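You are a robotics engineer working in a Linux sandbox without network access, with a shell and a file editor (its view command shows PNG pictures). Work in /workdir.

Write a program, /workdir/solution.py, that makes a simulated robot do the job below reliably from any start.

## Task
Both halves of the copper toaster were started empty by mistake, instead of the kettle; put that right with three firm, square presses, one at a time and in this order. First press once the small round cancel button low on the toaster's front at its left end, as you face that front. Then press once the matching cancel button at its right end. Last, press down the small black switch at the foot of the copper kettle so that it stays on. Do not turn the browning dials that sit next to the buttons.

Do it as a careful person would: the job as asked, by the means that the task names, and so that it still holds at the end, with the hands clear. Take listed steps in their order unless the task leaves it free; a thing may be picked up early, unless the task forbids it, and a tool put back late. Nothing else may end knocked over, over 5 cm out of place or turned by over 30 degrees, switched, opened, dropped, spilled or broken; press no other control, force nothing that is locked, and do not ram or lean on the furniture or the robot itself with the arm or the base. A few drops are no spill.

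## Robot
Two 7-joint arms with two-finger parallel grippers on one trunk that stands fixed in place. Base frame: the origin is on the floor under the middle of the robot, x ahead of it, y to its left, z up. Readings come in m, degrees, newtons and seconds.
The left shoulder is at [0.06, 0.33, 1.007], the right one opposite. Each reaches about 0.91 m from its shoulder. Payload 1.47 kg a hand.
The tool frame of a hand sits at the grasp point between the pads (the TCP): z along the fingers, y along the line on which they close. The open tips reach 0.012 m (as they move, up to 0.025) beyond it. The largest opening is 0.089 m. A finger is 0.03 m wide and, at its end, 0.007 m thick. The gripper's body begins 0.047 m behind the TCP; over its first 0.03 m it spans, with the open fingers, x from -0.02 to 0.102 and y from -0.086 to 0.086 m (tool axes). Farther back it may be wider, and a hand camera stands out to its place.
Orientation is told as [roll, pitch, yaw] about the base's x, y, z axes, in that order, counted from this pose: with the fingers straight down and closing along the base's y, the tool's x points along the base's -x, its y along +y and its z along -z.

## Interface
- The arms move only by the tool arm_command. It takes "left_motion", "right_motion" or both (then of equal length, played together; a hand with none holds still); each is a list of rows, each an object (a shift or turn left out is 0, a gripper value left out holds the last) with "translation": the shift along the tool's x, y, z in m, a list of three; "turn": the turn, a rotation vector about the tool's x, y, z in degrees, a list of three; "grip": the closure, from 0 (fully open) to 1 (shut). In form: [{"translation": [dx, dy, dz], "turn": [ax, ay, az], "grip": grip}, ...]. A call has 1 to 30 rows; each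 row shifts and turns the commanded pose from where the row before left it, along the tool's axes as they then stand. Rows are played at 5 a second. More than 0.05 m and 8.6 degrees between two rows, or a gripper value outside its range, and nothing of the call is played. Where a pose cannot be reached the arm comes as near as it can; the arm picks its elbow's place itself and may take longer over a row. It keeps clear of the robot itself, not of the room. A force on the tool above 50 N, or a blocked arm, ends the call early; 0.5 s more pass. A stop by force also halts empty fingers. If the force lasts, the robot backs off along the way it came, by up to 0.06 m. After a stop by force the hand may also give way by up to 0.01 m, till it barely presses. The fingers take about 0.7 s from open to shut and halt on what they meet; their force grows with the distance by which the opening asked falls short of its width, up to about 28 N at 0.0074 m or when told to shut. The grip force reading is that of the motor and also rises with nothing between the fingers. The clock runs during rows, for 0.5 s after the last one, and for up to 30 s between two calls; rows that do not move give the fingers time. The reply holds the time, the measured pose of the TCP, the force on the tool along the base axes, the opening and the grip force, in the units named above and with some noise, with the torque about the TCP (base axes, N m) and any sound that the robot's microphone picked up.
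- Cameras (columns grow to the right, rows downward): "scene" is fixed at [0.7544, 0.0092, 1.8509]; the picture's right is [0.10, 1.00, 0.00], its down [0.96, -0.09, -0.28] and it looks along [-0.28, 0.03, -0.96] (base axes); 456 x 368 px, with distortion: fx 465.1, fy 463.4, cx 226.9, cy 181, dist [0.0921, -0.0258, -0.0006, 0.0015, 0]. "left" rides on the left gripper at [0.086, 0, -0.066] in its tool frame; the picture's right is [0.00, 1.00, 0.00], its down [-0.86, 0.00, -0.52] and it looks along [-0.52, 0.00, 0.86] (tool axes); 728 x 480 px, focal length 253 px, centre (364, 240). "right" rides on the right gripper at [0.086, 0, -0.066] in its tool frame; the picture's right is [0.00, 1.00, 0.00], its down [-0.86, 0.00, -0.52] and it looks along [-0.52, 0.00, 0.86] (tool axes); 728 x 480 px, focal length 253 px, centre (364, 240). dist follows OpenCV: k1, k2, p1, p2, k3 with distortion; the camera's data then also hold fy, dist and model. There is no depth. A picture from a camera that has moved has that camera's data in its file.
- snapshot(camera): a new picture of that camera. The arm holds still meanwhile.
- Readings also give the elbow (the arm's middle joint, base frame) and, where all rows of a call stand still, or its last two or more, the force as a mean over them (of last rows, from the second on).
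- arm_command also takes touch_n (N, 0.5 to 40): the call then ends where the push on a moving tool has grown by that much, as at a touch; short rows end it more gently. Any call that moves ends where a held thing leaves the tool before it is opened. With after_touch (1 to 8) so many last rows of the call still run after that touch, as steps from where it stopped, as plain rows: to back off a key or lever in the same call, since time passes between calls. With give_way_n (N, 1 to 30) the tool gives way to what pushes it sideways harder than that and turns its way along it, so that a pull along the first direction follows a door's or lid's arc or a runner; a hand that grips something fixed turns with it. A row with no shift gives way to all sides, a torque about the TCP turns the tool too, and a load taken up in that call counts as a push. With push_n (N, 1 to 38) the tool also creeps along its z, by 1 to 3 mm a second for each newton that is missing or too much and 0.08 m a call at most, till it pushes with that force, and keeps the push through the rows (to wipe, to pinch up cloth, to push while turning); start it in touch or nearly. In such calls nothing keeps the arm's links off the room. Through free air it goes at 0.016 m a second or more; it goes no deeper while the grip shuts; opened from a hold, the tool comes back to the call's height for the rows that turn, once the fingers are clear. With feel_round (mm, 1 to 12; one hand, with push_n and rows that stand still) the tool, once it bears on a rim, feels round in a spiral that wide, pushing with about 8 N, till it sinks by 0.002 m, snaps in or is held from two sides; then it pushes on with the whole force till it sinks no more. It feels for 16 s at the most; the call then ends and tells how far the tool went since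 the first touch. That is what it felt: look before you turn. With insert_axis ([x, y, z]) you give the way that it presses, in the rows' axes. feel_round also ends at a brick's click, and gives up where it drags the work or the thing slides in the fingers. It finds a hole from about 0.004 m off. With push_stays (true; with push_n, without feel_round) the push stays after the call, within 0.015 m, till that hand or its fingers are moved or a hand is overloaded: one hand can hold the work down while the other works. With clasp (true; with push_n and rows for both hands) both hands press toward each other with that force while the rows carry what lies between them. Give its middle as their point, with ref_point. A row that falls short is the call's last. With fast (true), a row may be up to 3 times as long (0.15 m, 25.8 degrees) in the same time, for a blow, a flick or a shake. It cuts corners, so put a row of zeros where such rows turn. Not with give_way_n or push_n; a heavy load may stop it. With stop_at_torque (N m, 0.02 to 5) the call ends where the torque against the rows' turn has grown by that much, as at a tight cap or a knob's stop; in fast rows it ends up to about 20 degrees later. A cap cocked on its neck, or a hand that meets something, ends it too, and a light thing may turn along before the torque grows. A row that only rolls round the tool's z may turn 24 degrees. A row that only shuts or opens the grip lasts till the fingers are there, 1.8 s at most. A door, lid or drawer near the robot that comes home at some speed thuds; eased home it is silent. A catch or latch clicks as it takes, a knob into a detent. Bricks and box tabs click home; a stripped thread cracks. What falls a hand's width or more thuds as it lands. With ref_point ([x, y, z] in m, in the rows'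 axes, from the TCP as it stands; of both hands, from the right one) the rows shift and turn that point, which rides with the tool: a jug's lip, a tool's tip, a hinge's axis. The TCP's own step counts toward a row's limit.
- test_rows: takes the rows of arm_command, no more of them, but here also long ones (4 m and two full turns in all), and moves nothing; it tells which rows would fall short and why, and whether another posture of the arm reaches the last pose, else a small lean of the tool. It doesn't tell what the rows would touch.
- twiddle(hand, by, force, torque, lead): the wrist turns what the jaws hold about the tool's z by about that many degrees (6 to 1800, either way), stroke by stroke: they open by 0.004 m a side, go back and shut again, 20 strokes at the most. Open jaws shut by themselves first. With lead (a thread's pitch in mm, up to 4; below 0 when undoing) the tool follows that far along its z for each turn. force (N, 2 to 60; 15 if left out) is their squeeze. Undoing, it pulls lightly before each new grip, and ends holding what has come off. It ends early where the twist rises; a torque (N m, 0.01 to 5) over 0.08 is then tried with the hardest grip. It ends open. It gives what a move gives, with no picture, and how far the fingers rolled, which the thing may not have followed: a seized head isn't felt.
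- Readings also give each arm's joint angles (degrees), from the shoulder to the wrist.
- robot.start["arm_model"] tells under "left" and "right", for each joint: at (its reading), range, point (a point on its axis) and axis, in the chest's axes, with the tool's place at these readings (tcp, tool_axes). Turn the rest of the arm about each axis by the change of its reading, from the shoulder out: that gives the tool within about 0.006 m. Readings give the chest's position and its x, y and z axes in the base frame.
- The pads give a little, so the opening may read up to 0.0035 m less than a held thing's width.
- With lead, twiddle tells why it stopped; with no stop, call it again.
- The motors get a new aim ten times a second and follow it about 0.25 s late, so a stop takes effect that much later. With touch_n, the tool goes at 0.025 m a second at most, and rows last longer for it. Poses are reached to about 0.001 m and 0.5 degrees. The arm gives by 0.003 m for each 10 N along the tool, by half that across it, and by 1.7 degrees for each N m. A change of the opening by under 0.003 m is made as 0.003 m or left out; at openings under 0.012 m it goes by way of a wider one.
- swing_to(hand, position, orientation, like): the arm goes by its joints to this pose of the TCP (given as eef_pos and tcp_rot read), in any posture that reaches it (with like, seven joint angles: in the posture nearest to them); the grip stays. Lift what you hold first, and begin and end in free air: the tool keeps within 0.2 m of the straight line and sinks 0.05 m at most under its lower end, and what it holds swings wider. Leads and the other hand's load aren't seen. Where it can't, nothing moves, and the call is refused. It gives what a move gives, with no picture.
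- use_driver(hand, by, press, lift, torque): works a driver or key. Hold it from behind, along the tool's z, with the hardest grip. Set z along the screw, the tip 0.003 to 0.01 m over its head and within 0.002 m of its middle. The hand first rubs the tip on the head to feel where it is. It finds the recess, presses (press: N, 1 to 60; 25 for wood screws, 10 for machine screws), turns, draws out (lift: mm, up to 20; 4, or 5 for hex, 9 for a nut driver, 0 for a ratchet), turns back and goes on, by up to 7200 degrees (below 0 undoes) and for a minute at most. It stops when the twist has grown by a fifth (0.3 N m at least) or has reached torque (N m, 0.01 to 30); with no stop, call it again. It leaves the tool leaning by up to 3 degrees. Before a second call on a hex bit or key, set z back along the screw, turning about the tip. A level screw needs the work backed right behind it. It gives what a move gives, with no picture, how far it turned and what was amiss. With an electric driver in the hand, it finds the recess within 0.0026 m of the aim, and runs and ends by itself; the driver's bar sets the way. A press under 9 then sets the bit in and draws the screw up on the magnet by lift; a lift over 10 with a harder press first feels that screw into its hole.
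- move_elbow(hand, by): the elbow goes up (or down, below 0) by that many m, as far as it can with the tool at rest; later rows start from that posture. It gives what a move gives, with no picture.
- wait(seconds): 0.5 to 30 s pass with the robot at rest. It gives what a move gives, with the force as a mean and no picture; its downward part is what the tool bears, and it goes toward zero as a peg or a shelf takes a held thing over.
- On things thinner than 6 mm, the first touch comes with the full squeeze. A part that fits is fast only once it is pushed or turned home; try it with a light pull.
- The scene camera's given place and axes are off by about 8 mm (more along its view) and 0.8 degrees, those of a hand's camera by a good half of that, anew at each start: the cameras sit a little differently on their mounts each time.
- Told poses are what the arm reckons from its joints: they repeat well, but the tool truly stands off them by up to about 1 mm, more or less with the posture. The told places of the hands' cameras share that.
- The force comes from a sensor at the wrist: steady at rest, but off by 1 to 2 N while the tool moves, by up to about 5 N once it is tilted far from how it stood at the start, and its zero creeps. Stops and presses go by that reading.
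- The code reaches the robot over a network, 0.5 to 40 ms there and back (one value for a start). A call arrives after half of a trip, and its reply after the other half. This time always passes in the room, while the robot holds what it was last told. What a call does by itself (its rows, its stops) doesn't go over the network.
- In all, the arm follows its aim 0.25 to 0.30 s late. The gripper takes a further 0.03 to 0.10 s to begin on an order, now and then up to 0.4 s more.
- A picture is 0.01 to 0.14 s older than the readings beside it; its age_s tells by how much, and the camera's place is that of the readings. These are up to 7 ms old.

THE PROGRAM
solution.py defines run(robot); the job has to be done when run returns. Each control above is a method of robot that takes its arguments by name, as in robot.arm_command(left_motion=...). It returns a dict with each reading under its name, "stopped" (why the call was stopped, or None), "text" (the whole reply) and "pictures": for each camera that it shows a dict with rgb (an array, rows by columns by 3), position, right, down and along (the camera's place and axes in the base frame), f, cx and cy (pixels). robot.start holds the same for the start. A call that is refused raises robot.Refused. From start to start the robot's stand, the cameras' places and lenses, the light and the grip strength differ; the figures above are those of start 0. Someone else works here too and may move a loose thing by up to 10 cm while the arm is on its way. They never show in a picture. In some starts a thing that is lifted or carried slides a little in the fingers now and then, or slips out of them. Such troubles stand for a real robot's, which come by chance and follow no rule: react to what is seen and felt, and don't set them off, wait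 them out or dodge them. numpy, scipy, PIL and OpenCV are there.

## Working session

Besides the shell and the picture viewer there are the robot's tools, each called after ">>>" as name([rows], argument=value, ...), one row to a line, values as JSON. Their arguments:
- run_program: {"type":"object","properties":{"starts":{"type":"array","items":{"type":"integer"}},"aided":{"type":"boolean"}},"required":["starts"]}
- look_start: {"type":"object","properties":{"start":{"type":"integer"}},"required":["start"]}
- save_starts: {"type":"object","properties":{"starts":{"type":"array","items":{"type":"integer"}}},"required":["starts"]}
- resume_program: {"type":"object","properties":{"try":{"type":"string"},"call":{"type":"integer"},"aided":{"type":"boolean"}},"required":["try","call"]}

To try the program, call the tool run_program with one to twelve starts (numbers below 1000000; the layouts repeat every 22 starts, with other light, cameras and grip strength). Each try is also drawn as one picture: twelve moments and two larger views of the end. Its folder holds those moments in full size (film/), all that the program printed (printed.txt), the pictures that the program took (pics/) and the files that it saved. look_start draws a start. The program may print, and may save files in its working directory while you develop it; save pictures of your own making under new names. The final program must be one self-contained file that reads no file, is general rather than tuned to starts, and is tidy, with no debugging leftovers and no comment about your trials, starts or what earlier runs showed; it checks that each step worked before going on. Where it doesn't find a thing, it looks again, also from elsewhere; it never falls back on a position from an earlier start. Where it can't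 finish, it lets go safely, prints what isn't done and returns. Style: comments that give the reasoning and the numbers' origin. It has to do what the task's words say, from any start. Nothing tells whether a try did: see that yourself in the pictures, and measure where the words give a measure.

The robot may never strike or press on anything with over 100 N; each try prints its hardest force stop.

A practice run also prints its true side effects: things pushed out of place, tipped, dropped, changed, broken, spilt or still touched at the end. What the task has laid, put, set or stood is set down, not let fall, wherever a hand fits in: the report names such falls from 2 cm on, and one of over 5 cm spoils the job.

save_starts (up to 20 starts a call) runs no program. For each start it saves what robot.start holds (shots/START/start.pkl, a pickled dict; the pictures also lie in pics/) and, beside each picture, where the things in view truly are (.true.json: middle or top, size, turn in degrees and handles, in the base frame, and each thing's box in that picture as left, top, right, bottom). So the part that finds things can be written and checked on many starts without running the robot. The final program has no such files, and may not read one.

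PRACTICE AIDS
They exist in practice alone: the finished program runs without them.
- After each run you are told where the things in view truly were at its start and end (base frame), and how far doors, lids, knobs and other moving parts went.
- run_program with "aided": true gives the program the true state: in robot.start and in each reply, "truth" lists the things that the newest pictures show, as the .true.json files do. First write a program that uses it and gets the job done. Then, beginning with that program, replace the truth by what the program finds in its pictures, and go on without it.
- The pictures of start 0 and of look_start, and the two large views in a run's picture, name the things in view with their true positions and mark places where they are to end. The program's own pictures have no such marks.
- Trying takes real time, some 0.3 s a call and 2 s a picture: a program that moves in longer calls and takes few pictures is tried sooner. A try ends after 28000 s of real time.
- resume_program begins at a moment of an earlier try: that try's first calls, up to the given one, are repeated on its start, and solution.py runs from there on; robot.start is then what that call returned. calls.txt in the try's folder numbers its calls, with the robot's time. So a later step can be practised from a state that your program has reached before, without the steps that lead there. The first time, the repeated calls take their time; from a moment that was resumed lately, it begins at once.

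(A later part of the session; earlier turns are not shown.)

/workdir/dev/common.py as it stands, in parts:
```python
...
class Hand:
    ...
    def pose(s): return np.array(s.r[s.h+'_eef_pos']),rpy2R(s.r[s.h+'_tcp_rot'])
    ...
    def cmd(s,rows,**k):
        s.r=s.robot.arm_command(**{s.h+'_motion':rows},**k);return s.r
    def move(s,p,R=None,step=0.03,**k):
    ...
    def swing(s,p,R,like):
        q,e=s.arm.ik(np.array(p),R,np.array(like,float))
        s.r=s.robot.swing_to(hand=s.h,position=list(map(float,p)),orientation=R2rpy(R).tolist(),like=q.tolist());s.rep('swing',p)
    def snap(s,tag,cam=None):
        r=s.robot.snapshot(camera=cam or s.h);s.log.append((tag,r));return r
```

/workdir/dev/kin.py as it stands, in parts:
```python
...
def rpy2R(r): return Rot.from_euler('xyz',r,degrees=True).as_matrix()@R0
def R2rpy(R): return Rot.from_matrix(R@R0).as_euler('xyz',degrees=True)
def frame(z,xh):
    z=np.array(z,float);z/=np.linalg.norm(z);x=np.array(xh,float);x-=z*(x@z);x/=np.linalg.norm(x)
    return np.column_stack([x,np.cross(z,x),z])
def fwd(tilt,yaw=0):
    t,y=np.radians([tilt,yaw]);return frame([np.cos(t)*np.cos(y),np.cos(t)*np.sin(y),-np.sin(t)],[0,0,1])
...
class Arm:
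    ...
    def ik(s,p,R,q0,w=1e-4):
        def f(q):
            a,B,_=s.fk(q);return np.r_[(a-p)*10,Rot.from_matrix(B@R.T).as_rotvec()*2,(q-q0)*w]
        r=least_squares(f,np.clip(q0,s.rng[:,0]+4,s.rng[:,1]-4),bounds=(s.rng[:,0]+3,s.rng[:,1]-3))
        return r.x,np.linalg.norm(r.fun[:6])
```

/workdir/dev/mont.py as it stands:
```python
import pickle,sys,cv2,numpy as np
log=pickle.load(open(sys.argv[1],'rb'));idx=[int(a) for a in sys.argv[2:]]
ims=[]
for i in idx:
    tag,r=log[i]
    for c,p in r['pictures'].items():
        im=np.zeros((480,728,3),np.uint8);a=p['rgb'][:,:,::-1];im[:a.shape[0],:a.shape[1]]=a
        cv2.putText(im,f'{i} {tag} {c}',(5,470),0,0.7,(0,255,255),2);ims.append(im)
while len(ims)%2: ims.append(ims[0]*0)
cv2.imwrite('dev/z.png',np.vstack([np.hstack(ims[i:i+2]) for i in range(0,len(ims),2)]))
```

View /workdir/dev/z.png

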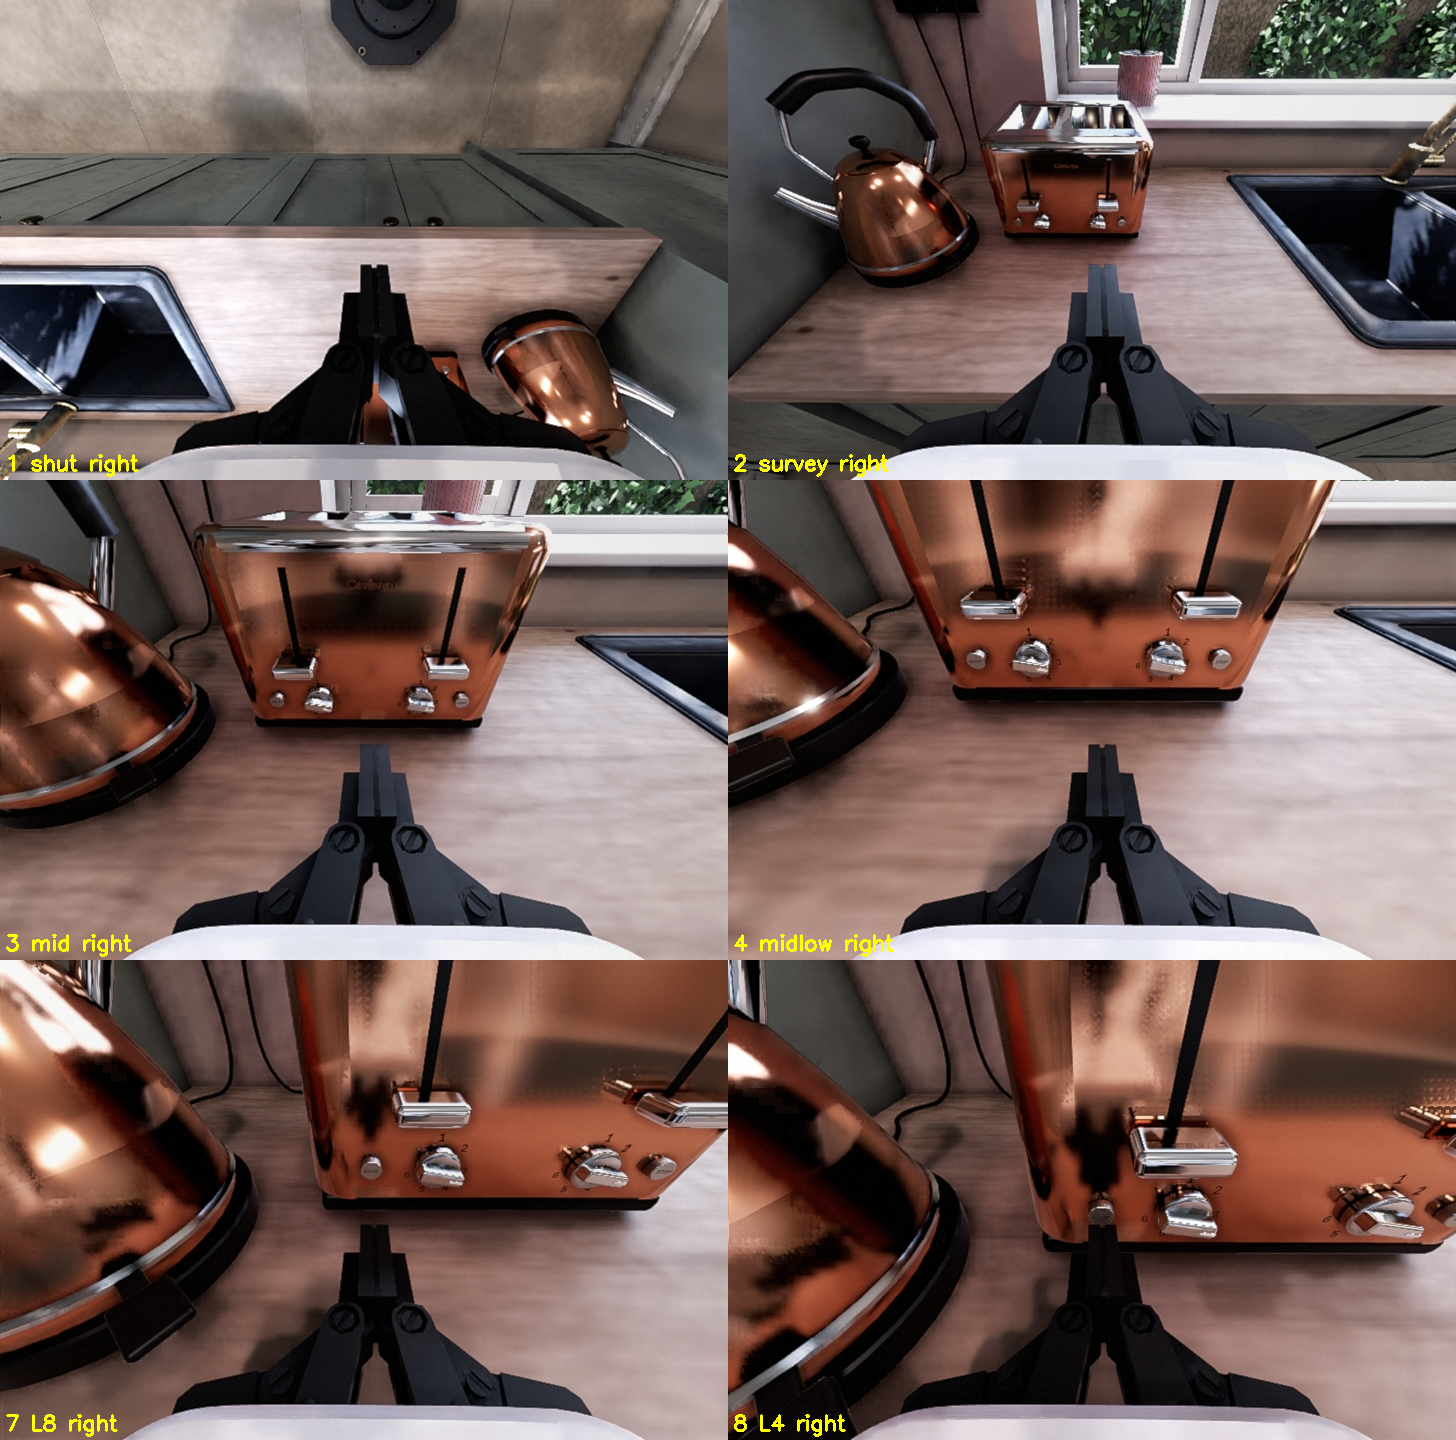

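```bash
cd /workdir; python3 dev/mont.py runs/003_start0/log.pkl 11 13 14 15 16 17
```

```text
Traceback (most recent call last):
  File "/workdir/dev/mont.py", line 5, in <module>
    tag,r=log[i]
          ~~~^^^
IndexError: list index out of range
```

View /workdir/dev/z.png

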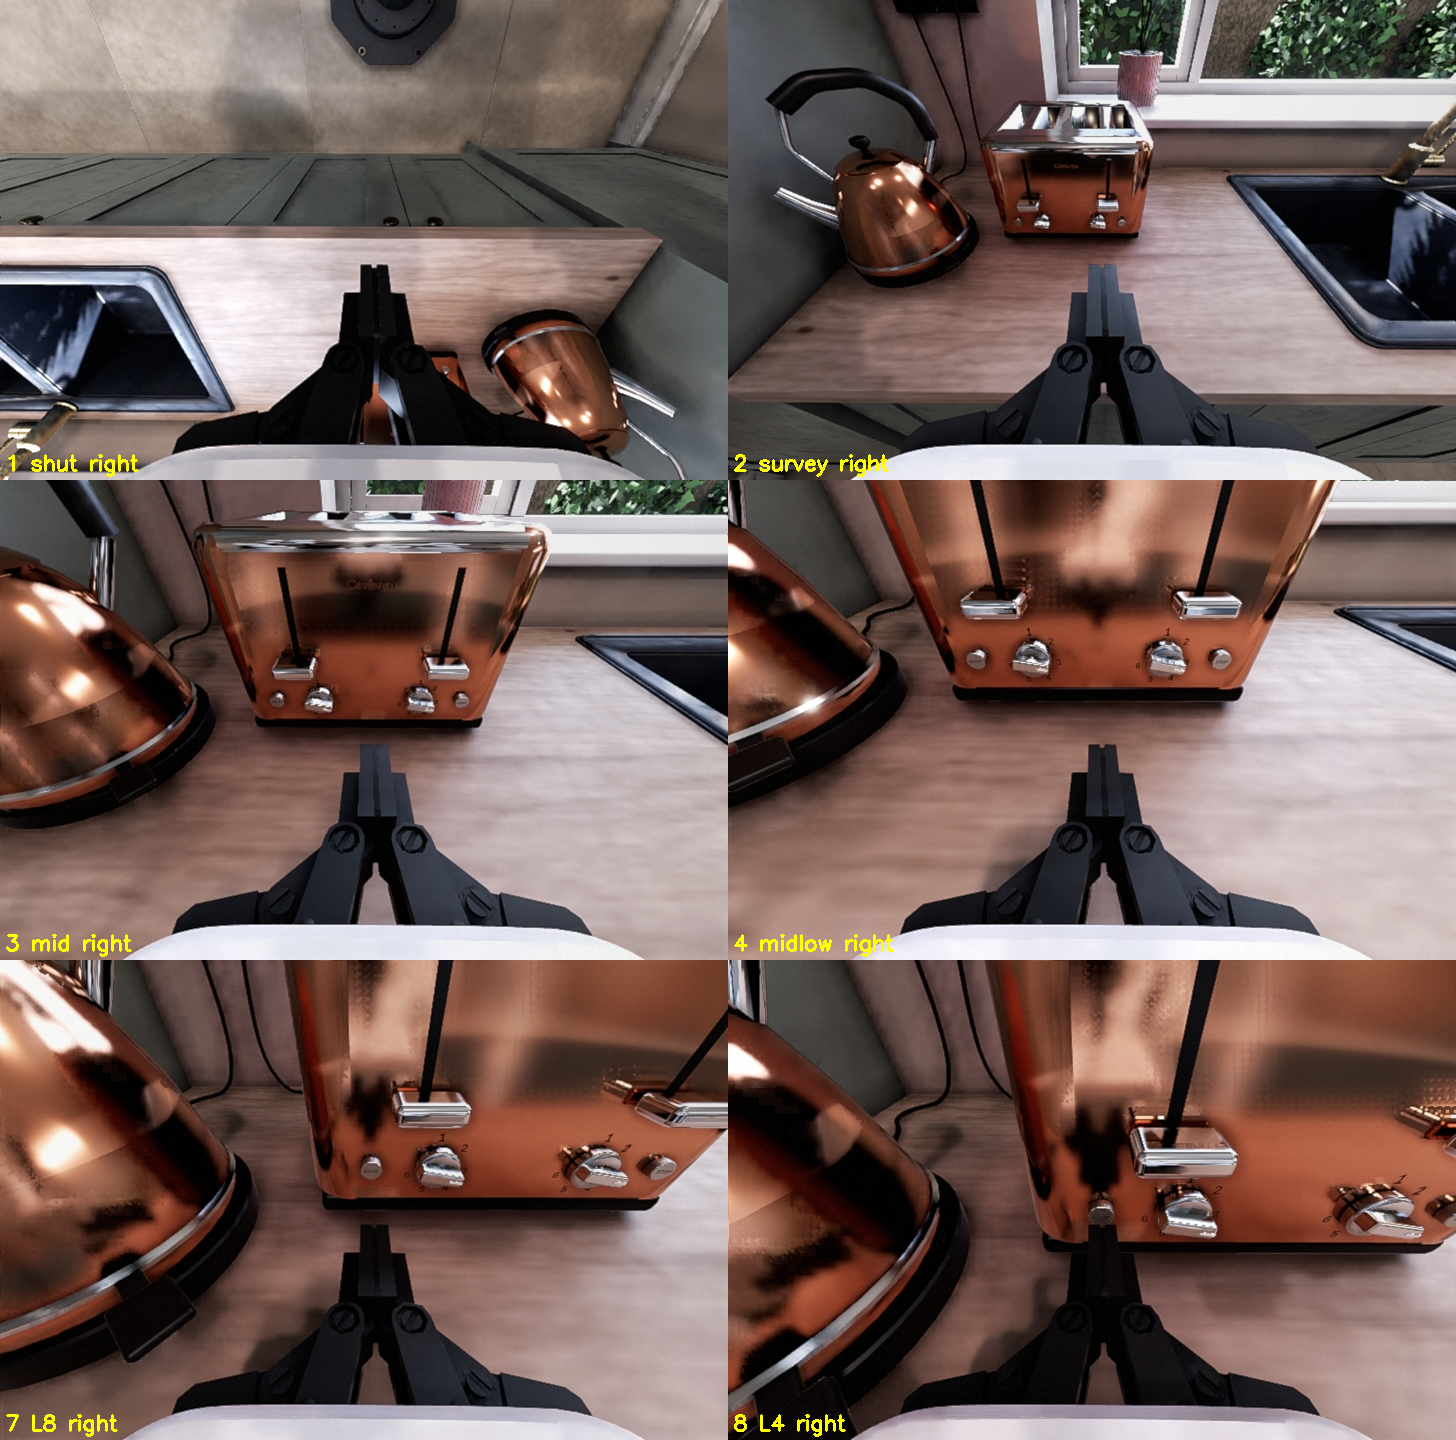

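View /workdir/runs/003_start0/film.png

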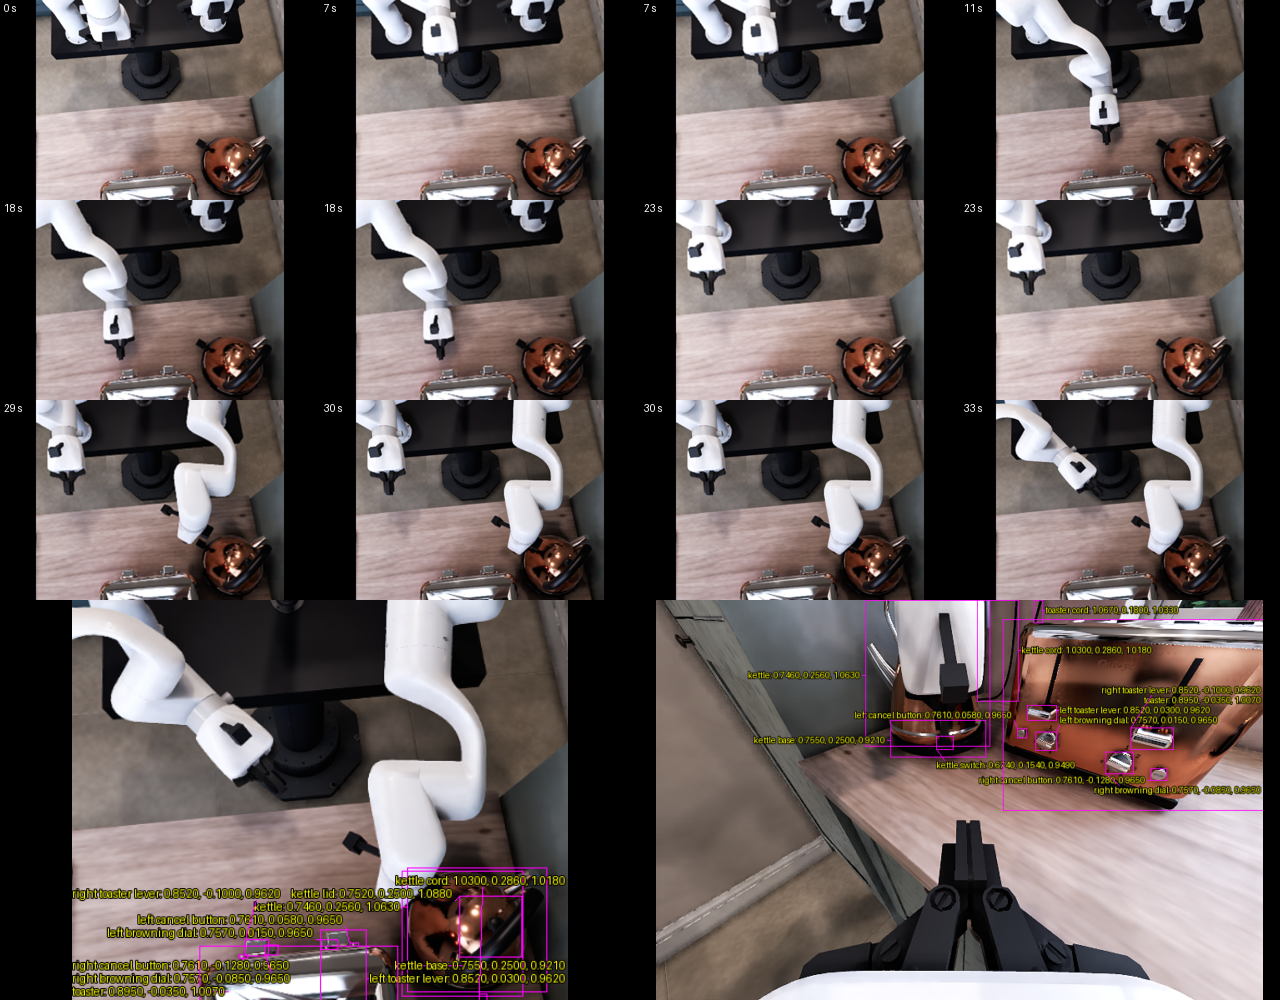

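```bash
cd /workdir; python3 dev/mont.py runs/003_start0/log.pkl 13 14 15 12
```

```text
(no output)
```

View /workdir/dev/z.png

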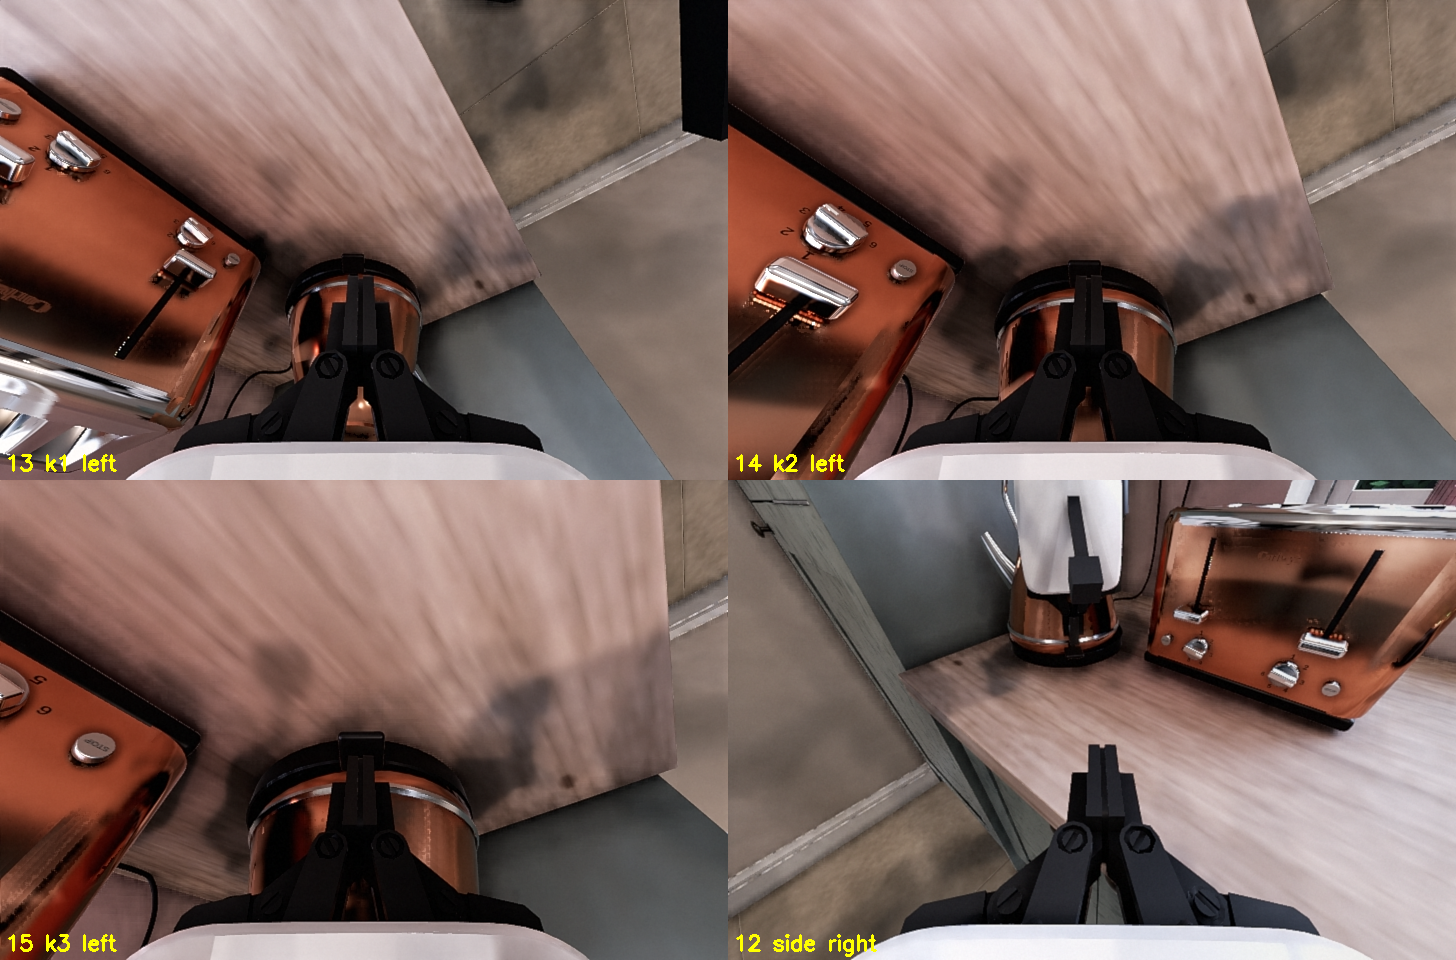

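```bash
cd /workdir; cat > dev/e2.py <<'E'
def step(h,d,n,tag):
    for i in range(n):
        p,R=h.pose()
        x=h.cmd([{'translation':(R.T@d).tolist()},{},{}])
        snd={k:v for k,v in x.items() if 'sound' in k or 'hear' in k}
        extra=[t for t in x['text'].split('\n') if not t.startswith(('left','right','chest','time'))]
        print(tag,i,x[h.h+'_eef_pos'],x.get(h.h+'_mean force'),x['stopped'],snd,extra)
        if np.linalg.norm(x[h.h+'_wrist_force'])>22: break
def run(robot):
    T={t['name']:t for t in robot.start['truth']}
    L=np.array(T['left cancel button']['handles'][0]);Rb=L-[0,0.186,0];S=np.array(T['kettle switch']['handles'][0]);M=(L+Rb)/2
    r=Hand(robot,'right');l=Hand(robot,'left')
    x=r.cmd([{'grip':1.0}])
    F=fwd(8);tip=F[:,2]*0.025
    r.swing([0.45,-0.08,1.15],F,[30,0,0,135,-120,45,130])
    r.move(L-tip+[-0.08,0,0]);r.move(L-tip+[-0.005,0,0])
    step(r,np.array([0.001,0,0]),18,'L');r.snap('pressed');r.snap('scene','scene')
    r.move(L-tip+[-0.08,0,0]);r.snap('after')
    r.move(Rb-tip+[-0.08,0,0]);r.move(Rb-tip+[-0.01,0,0])
    x=r.move(Rb-tip+[0.008,0,0],step=0.002,touch_n=12);print(x['text'])
    r.move(Rb-tip+[-0.08,0,0]);r.snap('after')
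    r.move(M+[-0.15,0,0.06]);r.snap('mid');r.move([0.48,-0.25,1.12])
    l.cmd([{'grip':1.0}])
    Rk=frame([0.62*.12,0.78*.12,-1],[-0.62,-0.78,0]);tip=Rk[:,2]*0.025
    l.move(S+[-0.07,-0.07,0.15],Rk);l.move(S-tip+[0,0,0.04],Rk);l.move(S-tip+[0,0,0.005],Rk)
    step(l,np.array([0,0,-0.0015]),20,'K');l.snap('pressed')
    l.move(S-tip+[0,0,0.04],Rk);l.snap('after')
    l.move(S+[-0.07,-0.07,0.15],Rk)
    pickle.dump(r.log+l.log,open('log.pkl','wb'))
E
cat dev/kin.py dev/common.py dev/e2.py > solution.py
```

```text
(no output)
```

>>> run_program(starts=[0], aided=true)

```text
start 0: the program ran to its end; ended at 77 s after 62 calls; force stops 0; side effects: none; picture: runs/004_start0/film.png
truly, at the start (base frame, m): left cancel button middle [0.761, 0.058, 0.965], slid to -0.0 (shut 0.0, open 0.003); right cancel button middle [0.761, -0.128, 0.965], slid to -0.0 (shut 0.0, open 0.003); kettle switch middle [0.674, 0.154, 0.949], turned to 0.0 degrees (shut 0.0, open 14.0); kettle lid middle [0.752, 0.25, 1.088], turned to -0.0 degrees (shut 0.0, open 105.0); right browning dial middle [0.757, -0.085, 0.965], turned to 100.0 degrees (shut 0.0, open 250.0); left browning dial middle [0.757, 0.015, 0.965], turned to 100.0 degrees (shut 0.0, open 250.0); kettle middle [0.746, 0.256, 1.063], turned -50.0 degrees
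truly, at the end (base frame, m): left cancel button middle [0.763, 0.06, 0.965], slid to -0.0 (shut 0.0, open 0.003); right cancel button middle [0.761, -0.126, 0.965], slid to -0.0 (shut 0.0, open 0.003); kettle switch middle [0.676, 0.155, 0.939], turned to 14.0 degrees (shut 0.0, open 14.0); left browning dial middle [0.759, 0.017, 0.965], turned to 100.0 degrees (shut 0.0, open 250.0); kettle lid middle [0.752, 0.25, 1.087], turned to -0.0 degrees (shut 0.0, open 105.0); kettle middle [0.747, 0.256, 1.062], turned -50.0 degrees; right browning dial middle [0.758, -0.083, 0.965], turned to 100.0 degrees (shut 0.0, open 250.0); left toaster lever middle [0.854, 0.031, 1.029], slid to -0.0 (shut 0.0, open 0.068); kettle base middle [0.755, 0.25, 0.921], turned 8.0 degrees; right toaster lever middle [0.852, -0.099, 1.029], slid to -0.0 (shut 0.0, open 0.068); toaster middle [0.896, -0.035, 1.007], turned -91.0 degrees
truly, parts that move: left cancel button slides from 0 (shut) to 3 (open) mm: -0 at the start, -0 to 3 on the way, -0 at the end; right cancel button slides from 0 (shut) to 3 (open) mm: -0 at the start, -0 to 2.3 on the way, -0 at the end; kettle switch turns from 0 (shut) to 14 (open) degrees: 0 at the start, 0 to 14 on the way, 14 at the end; kettle lid turns from 0 (shut) to 105 (open) degrees: -0 at the start, -0 to -0 on the way, -0 at the end; right browning dial turns from 0 (shut) to 250 (open) degrees: 100 at the start, 100 to 100 on the way, 100 at the end; left browning dial turns from 0 (shut) to 250 (open) degrees: 100 at the start, 100 to 100 on the way, 100 at the end; right toaster lever slides from 0 (shut) to 68 (open) mm: 67.3 at the start, -0 to 67.5 on the way, -0 at the end; left toaster lever slides from 0 (shut) to 68 (open) mm: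 67.3 at the start, -0 to 67.5 on the way, -0 at the end
9678] [0.1, 82.0, -179.9] q [24.0, 13.0, 2.0, 126.0, -144.0, 47.0, 157.0] F [-0.2, 0.4, 0.3] None t 40.0 []
move right [ 0.608 -0.035  1.025] -> [0.6081, -0.0356, 1.0258] [0.1, 82.0, 179.9] q [31.0, 8.0, 8.0, 124.0, -124.0, 49.0, 141.0] F [-0.2, 0.0, 0.3] None t 41.4 []
move right [ 0.48 -0.25  1.12] -> [0.4799, -0.251, 1.1199] [0.0, 82.0, -179.9] q [19.0, -44.0, -8.0, 155.0, -134.0, 20.0, 132.0] F [-0.1, 0.1, 0.3] None t 43.7 []
move left [0.601 0.08  1.103] -> [0.601, 0.0807, 1.104] [0.0, -6.9, 51.7] q [48.0, 29.0, -34.0, 60.0, 9.0, 93.0, -109.0] F [0.0, -0.1, -0.2] None t 48.4 []
move left [0.66915315 0.14767655 1.01782319] -> [0.6689, 0.1475, 1.0173] [0.2, -6.8, 51.5] q [41.0, 36.0, -35.0, 65.0, 14.0, 81.0, -119.0] F [0.1, 0.0, -0.2] None t 50.0 []
move left [0.66915315 0.14767655 0.98282319] -> [0.67, 0.1478, 0.9818] [-0.1, -6.9, 51.3] q [42.0, 36.0, -34.0, 72.0, 14.0, 75.0, -119.0] F [0.1, -0.2, 0.0] None t 51.7 []
K 0 [0.6699, 0.1476, 0.98] [0.1, -0.29, -0.01] None {} []
K 1 [0.6699, 0.1474, 0.9789] [0.12, -0.26, 0.04] None {} []
K 2 [0.67, 0.1475, 0.978] [-0.01, 0.01, 0.04] None {} []
K 3 [0.6702, 0.1475, 0.9767] [-0.18, 0.12, 1.89] None {} []
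K 4 [0.6701, 0.1475, 0.9762] [-0.21, 0.24, 3.16] None {} []
K 5 [0.6703, 0.1476, 0.9732] [0.4, 0.17, 1.91] None {} []
K 6 [0.6701, 0.1473, 0.971] [0.03, 0.02, 0.33] None {} []
K 7 [0.6699, 0.1474, 0.9697] [-0.03, -0.04, 0.25] None {'heard': 'click'} ['heard: click']
K 8 [0.67, 0.1474, 0.9686] [-0.05, -0.03, 0.15] None {} []
K 9 [0.6702, 0.1473, 0.9669] [-0.03, -0.08, 0.63] None {} []
K 10 [0.6702, 0.1472, 0.9667] [-0.35, -0.01, 1.84] None {} []
K 11 [0.6701, 0.1473, 0.9661] [-1.03, 0.16, 4.35] None {} []
K 12 [0.6702, 0.1472, 0.9659] [-2.13, 0.28, 6.08] None {} []
K 13 [0.6702, 0.1473, 0.9658] [-0.45, 0.11, 6.99] None {} []
K 14 [0.6703, 0.1473, 0.9656] [-0.97, 0.16, 8.29] None {} []
K 15 [0.6705, 0.1472, 0.9656] [-2.04, 0.28, 10.91] None {} []
K 16 [0.6706, 0.1473, 0.9656] [-2.58, 0.4, 12.26] None {} []
K 17 [0.6707, 0.1473, 0.9655] [-3.68, 0.49, 14.81] None {} []
K 18 [0.6708, 0.1473, 0.9654] [-4.21, 0.59, 16.12] None {} []
K 19 [0.671, 0.1472, 0.9653] [-4.71, 0.63, 17.49] None {} []
move left [0.66915315 0.14767655 1.01782319] -> [0.6684, 0.1475, 1.0036] [0.6, -5.9, 51.7] q [40.0, 36.0, -35.0, 66.0, 15.0, 80.0, -119.0] F [0.4, -0.2, 0.3] None t 75.4 []
move left [0.601 0.08  1.103] -> [0.6015, 0.0809, 1.104] [0.0, -6.9, 51.4] q [48.0, 29.0, -34.0, 60.0, 9.0, 93.0, -110.0] F [0.1, 0.1, -0.1] None t 76.9 []
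```

```bash
cd /workdir; d=$(ls -d runs/* | tail -1); echo $d; grep -v -E '^(left|chest|right_(tcp|ft|open|grip|joint|elbow))' $d/printed.txt | cut -c1-200
```

```text
runs/004_start0
swing right [0.45, -0.08, 1.15] -> [0.45, -0.0803, 1.1494] [0.6, 81.8, -179.6] q [39.0, -32.0, 9.0, 145.0, -97.0, 45.0, 115.0] F [-0.3, 0.5, 0.1] None t 7.2 []
move right [0.6532433  0.058      0.96847933] -> [0.6543, 0.0599, 0.9703] [0.5, 81.9, -179.8] q [36.0, 30.0, 9.0, 103.0, -121.0, 55.0, 137.0] F [-0.9, 0.6, 0.6] None t 9.9 []
move right [0.7282433  0.058      0.96847933] -> [0.7278, 0.0575, 0.9691] [0.5, 81.8, -179.7] q [32.0, 39.0, 8.0, 88.0, -123.0, 48.0, 134.0] F [-0.4, 0.5, 0.2] None t 11.2 []
L 0 [0.7291, 0.0582, 0.9688] [-0.79, 0.21, 0.02] None {} []
L 1 [0.7301, 0.0581, 0.9687] [-0.68, 0.31, 0.23] None {} []
L 2 [0.731, 0.0582, 0.9686] [-0.66, 0.16, 0.39] None {} []
L 3 [0.732, 0.0579, 0.9684] [-0.59, 0.16, 0.43] None {} []
L 4 [0.7331, 0.0577, 0.9685] [-0.48, 0.16, 0.53] None {} []
L 5 [0.7336, 0.058, 0.9687] [-0.92, 0.21, 0.48] None {} []
L 6 [0.734, 0.058, 0.9689] [-1.56, 0.29, 0.27] None {} []
L 7 [0.7351, 0.0581, 0.9688] [-2.05, 0.37, 0.42] None {'heard': 'pop, click'} ['heard: pop, click']
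L 8 [0.7354, 0.0581, 0.9688] [-2.47, 0.38, 0.29] None {} []
L 9 [0.7366, 0.0582, 0.9688] [-4.05, -0.14, 1.78] None {} []
L 10 [0.7366, 0.0582, 0.9688] [-6.18, -1.02, 2.15] None {} []
L 11 [0.7367, 0.0582, 0.9688] [-8.53, -1.95, 2.54] None {} []
L 12 [0.7368, 0.0582, 0.9688] [-10.91, -2.88, 2.91] None {} []
L 13 [0.7368, 0.0582, 0.9688] [-13.3, -3.81, 3.31] None {} []
L 14 [0.7372, 0.0588, 0.9688] [-15.66, -5.27, 3.74] None {} []
L 15 [0.7372, 0.0588, 0.9688] [-15.73, -4.87, 3.78] None {} []
L 16 [0.7378, 0.0594, 0.969] [-15.98, -4.62, 3.87] None {} []
L 17 [0.739, 0.0603, 0.9692] [-16.97, -4.5, 3.99] None {} []
move right [0.6532433  0.058      0.96847933] -> [0.6602, 0.0553, 0.9668] [0.2, 82.0, -179.9] q [35.0, 30.0, 9.0, 103.0, -122.0, 54.0, 138.0] F [-0.4, 0.2, 0.2] None t 33.0 []
move right [ 0.6532433  -0.128       0.96847933] -> [0.6527, -0.1281, 0.9683] [0.1, 82.0, -179.8] q [23.0, 13.0, 3.0, 127.0, -144.0, 47.0, 157.0] F [-0.2, 0.3, 0.3] None t 35.0 []
move right [ 0.7232433  -0.128       0.96847933] -> [0.7233, -0.1277, 0.9687] [0.2, 82.0, -179.8] q [22.0, 23.0, -1.0, 111.0, -146.0, 41.0, 156.0] F [-0.5, 0.9, 0.3] None t 36.1 []
move right [ 0.7412433  -0.128       0.96847933] -> [0.7362, -0.128, 0.9692] [0.1, 82.0, -180.0] q [22.0, 25.0, -1.0, 108.0, -146.0, 40.0, 156.0] F [-3.2, -0.2, 1.0] stopped in row 9 (right hand): the
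time: 38.9
right_eef_pos: [0.7362, -0.128, 0.9692]
right_wrist_force: [-3.2, -0.2, 1.0]
right joints allow a turn about the tool's z of: [20.0, -360.0]
heard: click, pop
stopped in row 9 (right hand): the force on the tool changed by as much as was asked; the commanded pose now lies on the row's line, as far along as the tool got
move right [ 0.6532433  -0.128       0.96847933] -> [0.6545, -0.128, 0.9678] [0.1, 82.0, -179.9] q [24.0, 13.0, 2.0, 126.0, -144.0, 47.0, 157.0] F [-0.2, 0.4, 0.3] None t 40.0 []
move right [ 0.608 -0.035  1.025] -> [0.6081, -0.0356, 1.0258] [0.1, 82.0, 179.9] q [31.0, 8.0, 8.0, 124.0, -124.0, 49.0, 141.0] F [-0.2, 0.0, 0.3] None t 41.4 []
move right [ 0.48 -0.25  1.12] -> [0.4799, -0.251, 1.1199] [0.0, 82.0, -179.9] q [19.0, -44.0, -8.0, 155.0, -134.0, 20.0, 132.0] F [-0.1, 0.1, 0.3] None t 43.7 []
move left [0.601 0.08  1.103] -> [0.601, 0.0807, 1.104] [0.0, -6.9, 51.7] q [48.0, 29.0, -34.0, 60.0, 9.0, 93.0, -109.0] F [0.0, -0.1, -0.2] None t 48.4 []
move left [0.66915315 0.14767655 1.01782319] -> [0.6689, 0.1475, 1.0173] [0.2, -6.8, 51.5] q [41.0, 36.0, -35.0, 65.0, 14.0, 81.0, -119.0] F [0.1, 0.0, -0.2] None t 50.0 []
move left [0.66915315 0.14767655 0.98282319] -> [0.67, 0.1478, 0.9818] [-0.1, -6.9, 51.3] q [42.0, 36.0, -34.0, 72.0, 14.0, 75.0, -119.0] F [0.1, -0.2, 0.0] None t 51.7 []
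K 0 [0.6699, 0.1476, 0.98] [0.1, -0.29, -0.01] None {} []
K 1 [0.6699, 0.1474, 0.9789] [0.12, -0.26, 0.04] None {} []
K 2 [0.67, 0.1475, 0.978] [-0.01, 0.01, 0.04] None {} []
K 3 [0.6702, 0.1475, 0.9767] [-0.18, 0.12, 1.89] None {} []
K 4 [0.6701, 0.1475, 0.9762] [-0.21, 0.24, 3.16] None {} []
K 5 [0.6703, 0.1476, 0.9732] [0.4, 0.17, 1.91] None {} []
K 6 [0.6701, 0.1473, 0.971] [0.03, 0.02, 0.33] None {} []
K 7 [0.6699, 0.1474, 0.9697] [-0.03, -0.04, 0.25] None {'heard': 'click'} ['heard: click']
K 8 [0.67, 0.1474, 0.9686] [-0.05, -0.03, 0.15] None {} []
K 9 [0.6702, 0.1473, 0.9669] [-0.03, -0.08, 0.63] None {} []
K 10 [0.6702, 0.1472, 0.9667] [-0.35, -0.01, 1.84] None {} []
K 11 [0.6701, 0.1473, 0.9661] [-1.03, 0.16, 4.35] None {} []
K 12 [0.6702, 0.1472, 0.9659] [-2.13, 0.28, 6.08] None {} []
K 13 [0.6702, 0.1473, 0.9658] [-0.45, 0.11, 6.99] None {} []
K 14 [0.6703, 0.1473, 0.9656] [-0.97, 0.16, 8.29] None {} []
K 15 [0.6705, 0.1472, 0.9656] [-2.04, 0.28, 10.91] None {} []
K 16 [0.6706, 0.1473, 0.9656] [-2.58, 0.4, 12.26] None {} []
K 17 [0.6707, 0.1473, 0.9655] [-3.68, 0.49, 14.81] None {} []
K 18 [0.6708, 0.1473, 0.9654] [-4.21, 0.59, 16.12] None {} []
K 19 [0.671, 0.1472, 0.9653] [-4.71, 0.63, 17.49] None {} []
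move left [0.66915315 0.14767655 1.01782319] -> [0.6684, 0.1475, 1.0036] [0.6, -5.9, 51.7] q [40.0, 36.0, -35.0, 66.0, 15.0, 80.0, -119.0] F [0.4, -0.2, 0.3] None t 75.4 []
move left [0.601 0.08  1.103] -> [0.6015, 0.0809, 1.104] [0.0, -6.9, 51.4] q [48.0, 29.0, -34.0, 60.0, 9.0, 93.0, -110.0] F [0.1, 0.1, -0.1] None t 76.9 []
```

```bash
cd /workdir; python3 dev/mont.py runs/004_start0/log.pkl 0 2 4 6
```

```text
(no output)
```

View /workdir/dev/z.png

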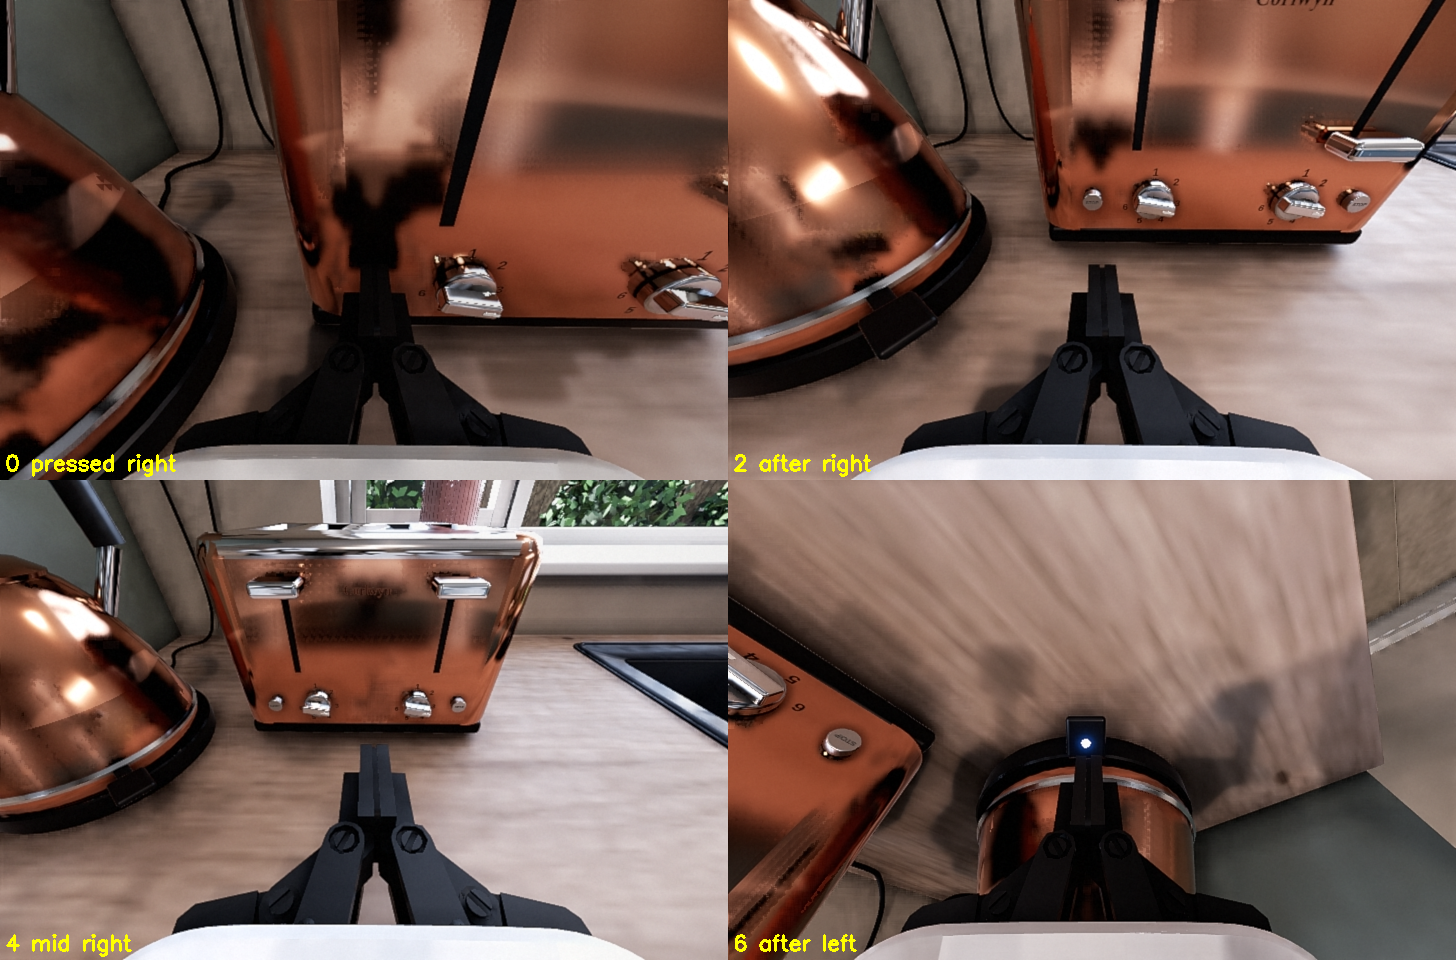

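```bash
cd /workdir; cat > dev/common.py <<'E'
import pickle
class Hand:
    def __init__(s,robot,h):
        s.robot=robot;s.h=h;s.r=robot.start;s.arm=Arm(robot.start,h);s.log=[];s.aim=s.pose();s.heard=[]
    def pose(s): return np.array(s.r[s.h+'_eef_pos']),rpy2R(s.r[s.h+'_tcp_rot'])
    def q(s): return np.array(s.r[s.h+'_joint angles'])
    def cmd(s,rows,**k):
        s.r=s.robot.arm_command(**{s.h+'_motion':rows},**k)
        if s.r.get('heard'): s.heard.append(s.r['heard'])
        return s.r
    def move(s,p,R=None,step=0.03,rest=2,quiet=False,**k):
        p0,Ra=s.aim;R=Ra if R is None else R;p=np.array(p,float)
        rv=Rot.from_matrix(Ra.T@R).as_rotvec()
        n=int(max(1,np.ceil(np.linalg.norm(p-p0)/step-1e-6),np.ceil(np.degrees(np.linalg.norm(rv))/6)))
        rows=[]
        for i in range(n):
            Ri=Ra@Rot.from_rotvec(rv*i/n).as_matrix()
            rows.append({'translation':(Ri.T@(p-p0)/n).tolist(),'turn':np.degrees(rv/n).tolist()})
        s.cmd(rows+[{}]*rest,**k);s.aim=(p,R)
        if s.r['stopped']: s.aim=s.pose()
        if not quiet: s.rep('move',p)
        return s.r
    def rep(s,n,p=None):
        e=np.degrees(Rot.from_matrix(s.pose()[1]@s.aim[1].T).magnitude())
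        print(n,s.h,np.round(p,3),'err',((s.pose()[0]-p)*1000).round(1),round(e,1),'q',s.q().round(0).tolist(),s.r['stopped'],'t',s.r['time'],[t for t in s.r['text'].split('\n') if not t.startswith(('left','right','chest','time'))])
    def swing(s,p,R,like):
        q,e=s.arm.ik(np.array(p),R,np.array(like,float))
        s.r=s.robot.swing_to(hand=s.h,position=list(map(float,p)),orientation=R2rpy(R).tolist(),like=q.tolist());s.aim=(np.array(p),R);s.rep('swing',p)
    def snap(s,tag,cam=None):
        r=s.robot.snapshot(camera=cam or s.h);s.log.append((tag,r));return r
def press(h,start,d,n,stp):
    h.move(start,step=0.005,touch_n=5);f0=np.array(h.r[h.h+'_wrist_force']);out=[];h.heard=[]
    for i in range(1,n+1):
        x=h.move(start+d*stp*i,rest=0,quiet=True);f=(f0-x[h.h+'_wrist_force'])@d
        out.append(f"{(h.pose()[0]-start)@d*1000:.1f}:{f:.1f}"+(x.get('heard') or ''))
        if f>(6 if h.heard else 12): break
    print('PRESS',' '.join(out))
E
cat > dev/e3.py <<'E'
def run(robot):
    T={t['name']:t for t in robot.start['truth']}
    L=np.array(T['left cancel button']['handles'][0]);Rb=L-[0,0.186,0];S=np.array(T['kettle switch']['handles'][0]);M=(L+Rb)/2
    r=Hand(robot,'right');l=Hand(robot,'left')
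    r.log.append(('start',robot.start))
    l.move([0.40,0.21,1.22],frame([0.42,0,-0.91],[-1,0,0]))
    F=fwd(8);tip=F[:,2]*0.025;X=np.array([1.,0,0])
    r.swing([0.44,-0.10,1.15],fwd(15),[30,0,0,135,-120,45,130]);r.cmd([{},{}]);r.snap('open')
    r.cmd([{'grip':1.0}]);r.snap('survey')
    r.move(M-tip+[-0.11,0,0.03],F);r.snap('mid')
    for B,n in ((L,'L'),(Rb,'R')):
        r.move(B-tip-0.065*X);r.snap(n)
        press(r,B-tip-0.005*X,X,12,0.0015)
        r.move(B-tip-0.065*X);r.snap(n+'after')
    r.move(M-tip+[-0.11,0,0.03]);r.snap('midafter');r.move([0.48,-0.25,1.12],fwd(15))
    l.snap('scene','scene');l.snap('kopen')
    l.cmd([{'grip':1.0}]);l.snap('kover')
    C=S+[0.084,0.100,0];U=np.array([0,0,1.])
    def col(o,t): return frame(-o*np.sin(np.radians(t))-U*np.cos(np.radians(t)),o)
    o=-C*[1,1,0];o/=np.linalg.norm(o)
    Rk=col(o,8);l.move(C+o*0.17+U*0.13-Rk[:,2]*0.025,Rk);l.snap('kfront')
    o=np.array([-0.622,-0.783,0]);Rk=col(o,5);tip=Rk[:,2]*0.025
    l.move(S+o*0.02+U*0.10-tip,Rk);l.snap('kcol')
    l.move(S+U*0.06-tip,Rk);l.snap('khover')
    press(l,S-tip+U*0.006,-U,16,0.002)
    l.move(S+U*0.06-tip,Rk);l.snap('kafter')
    l.move(S+o*0.06+U*0.12-tip,Rk)
    pickle.dump(r.log+l.log,open('log.pkl','wb'))
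E
cat dev/kin.py dev/common.py dev/e3.py > solution.py
```

```text
(no output)
```

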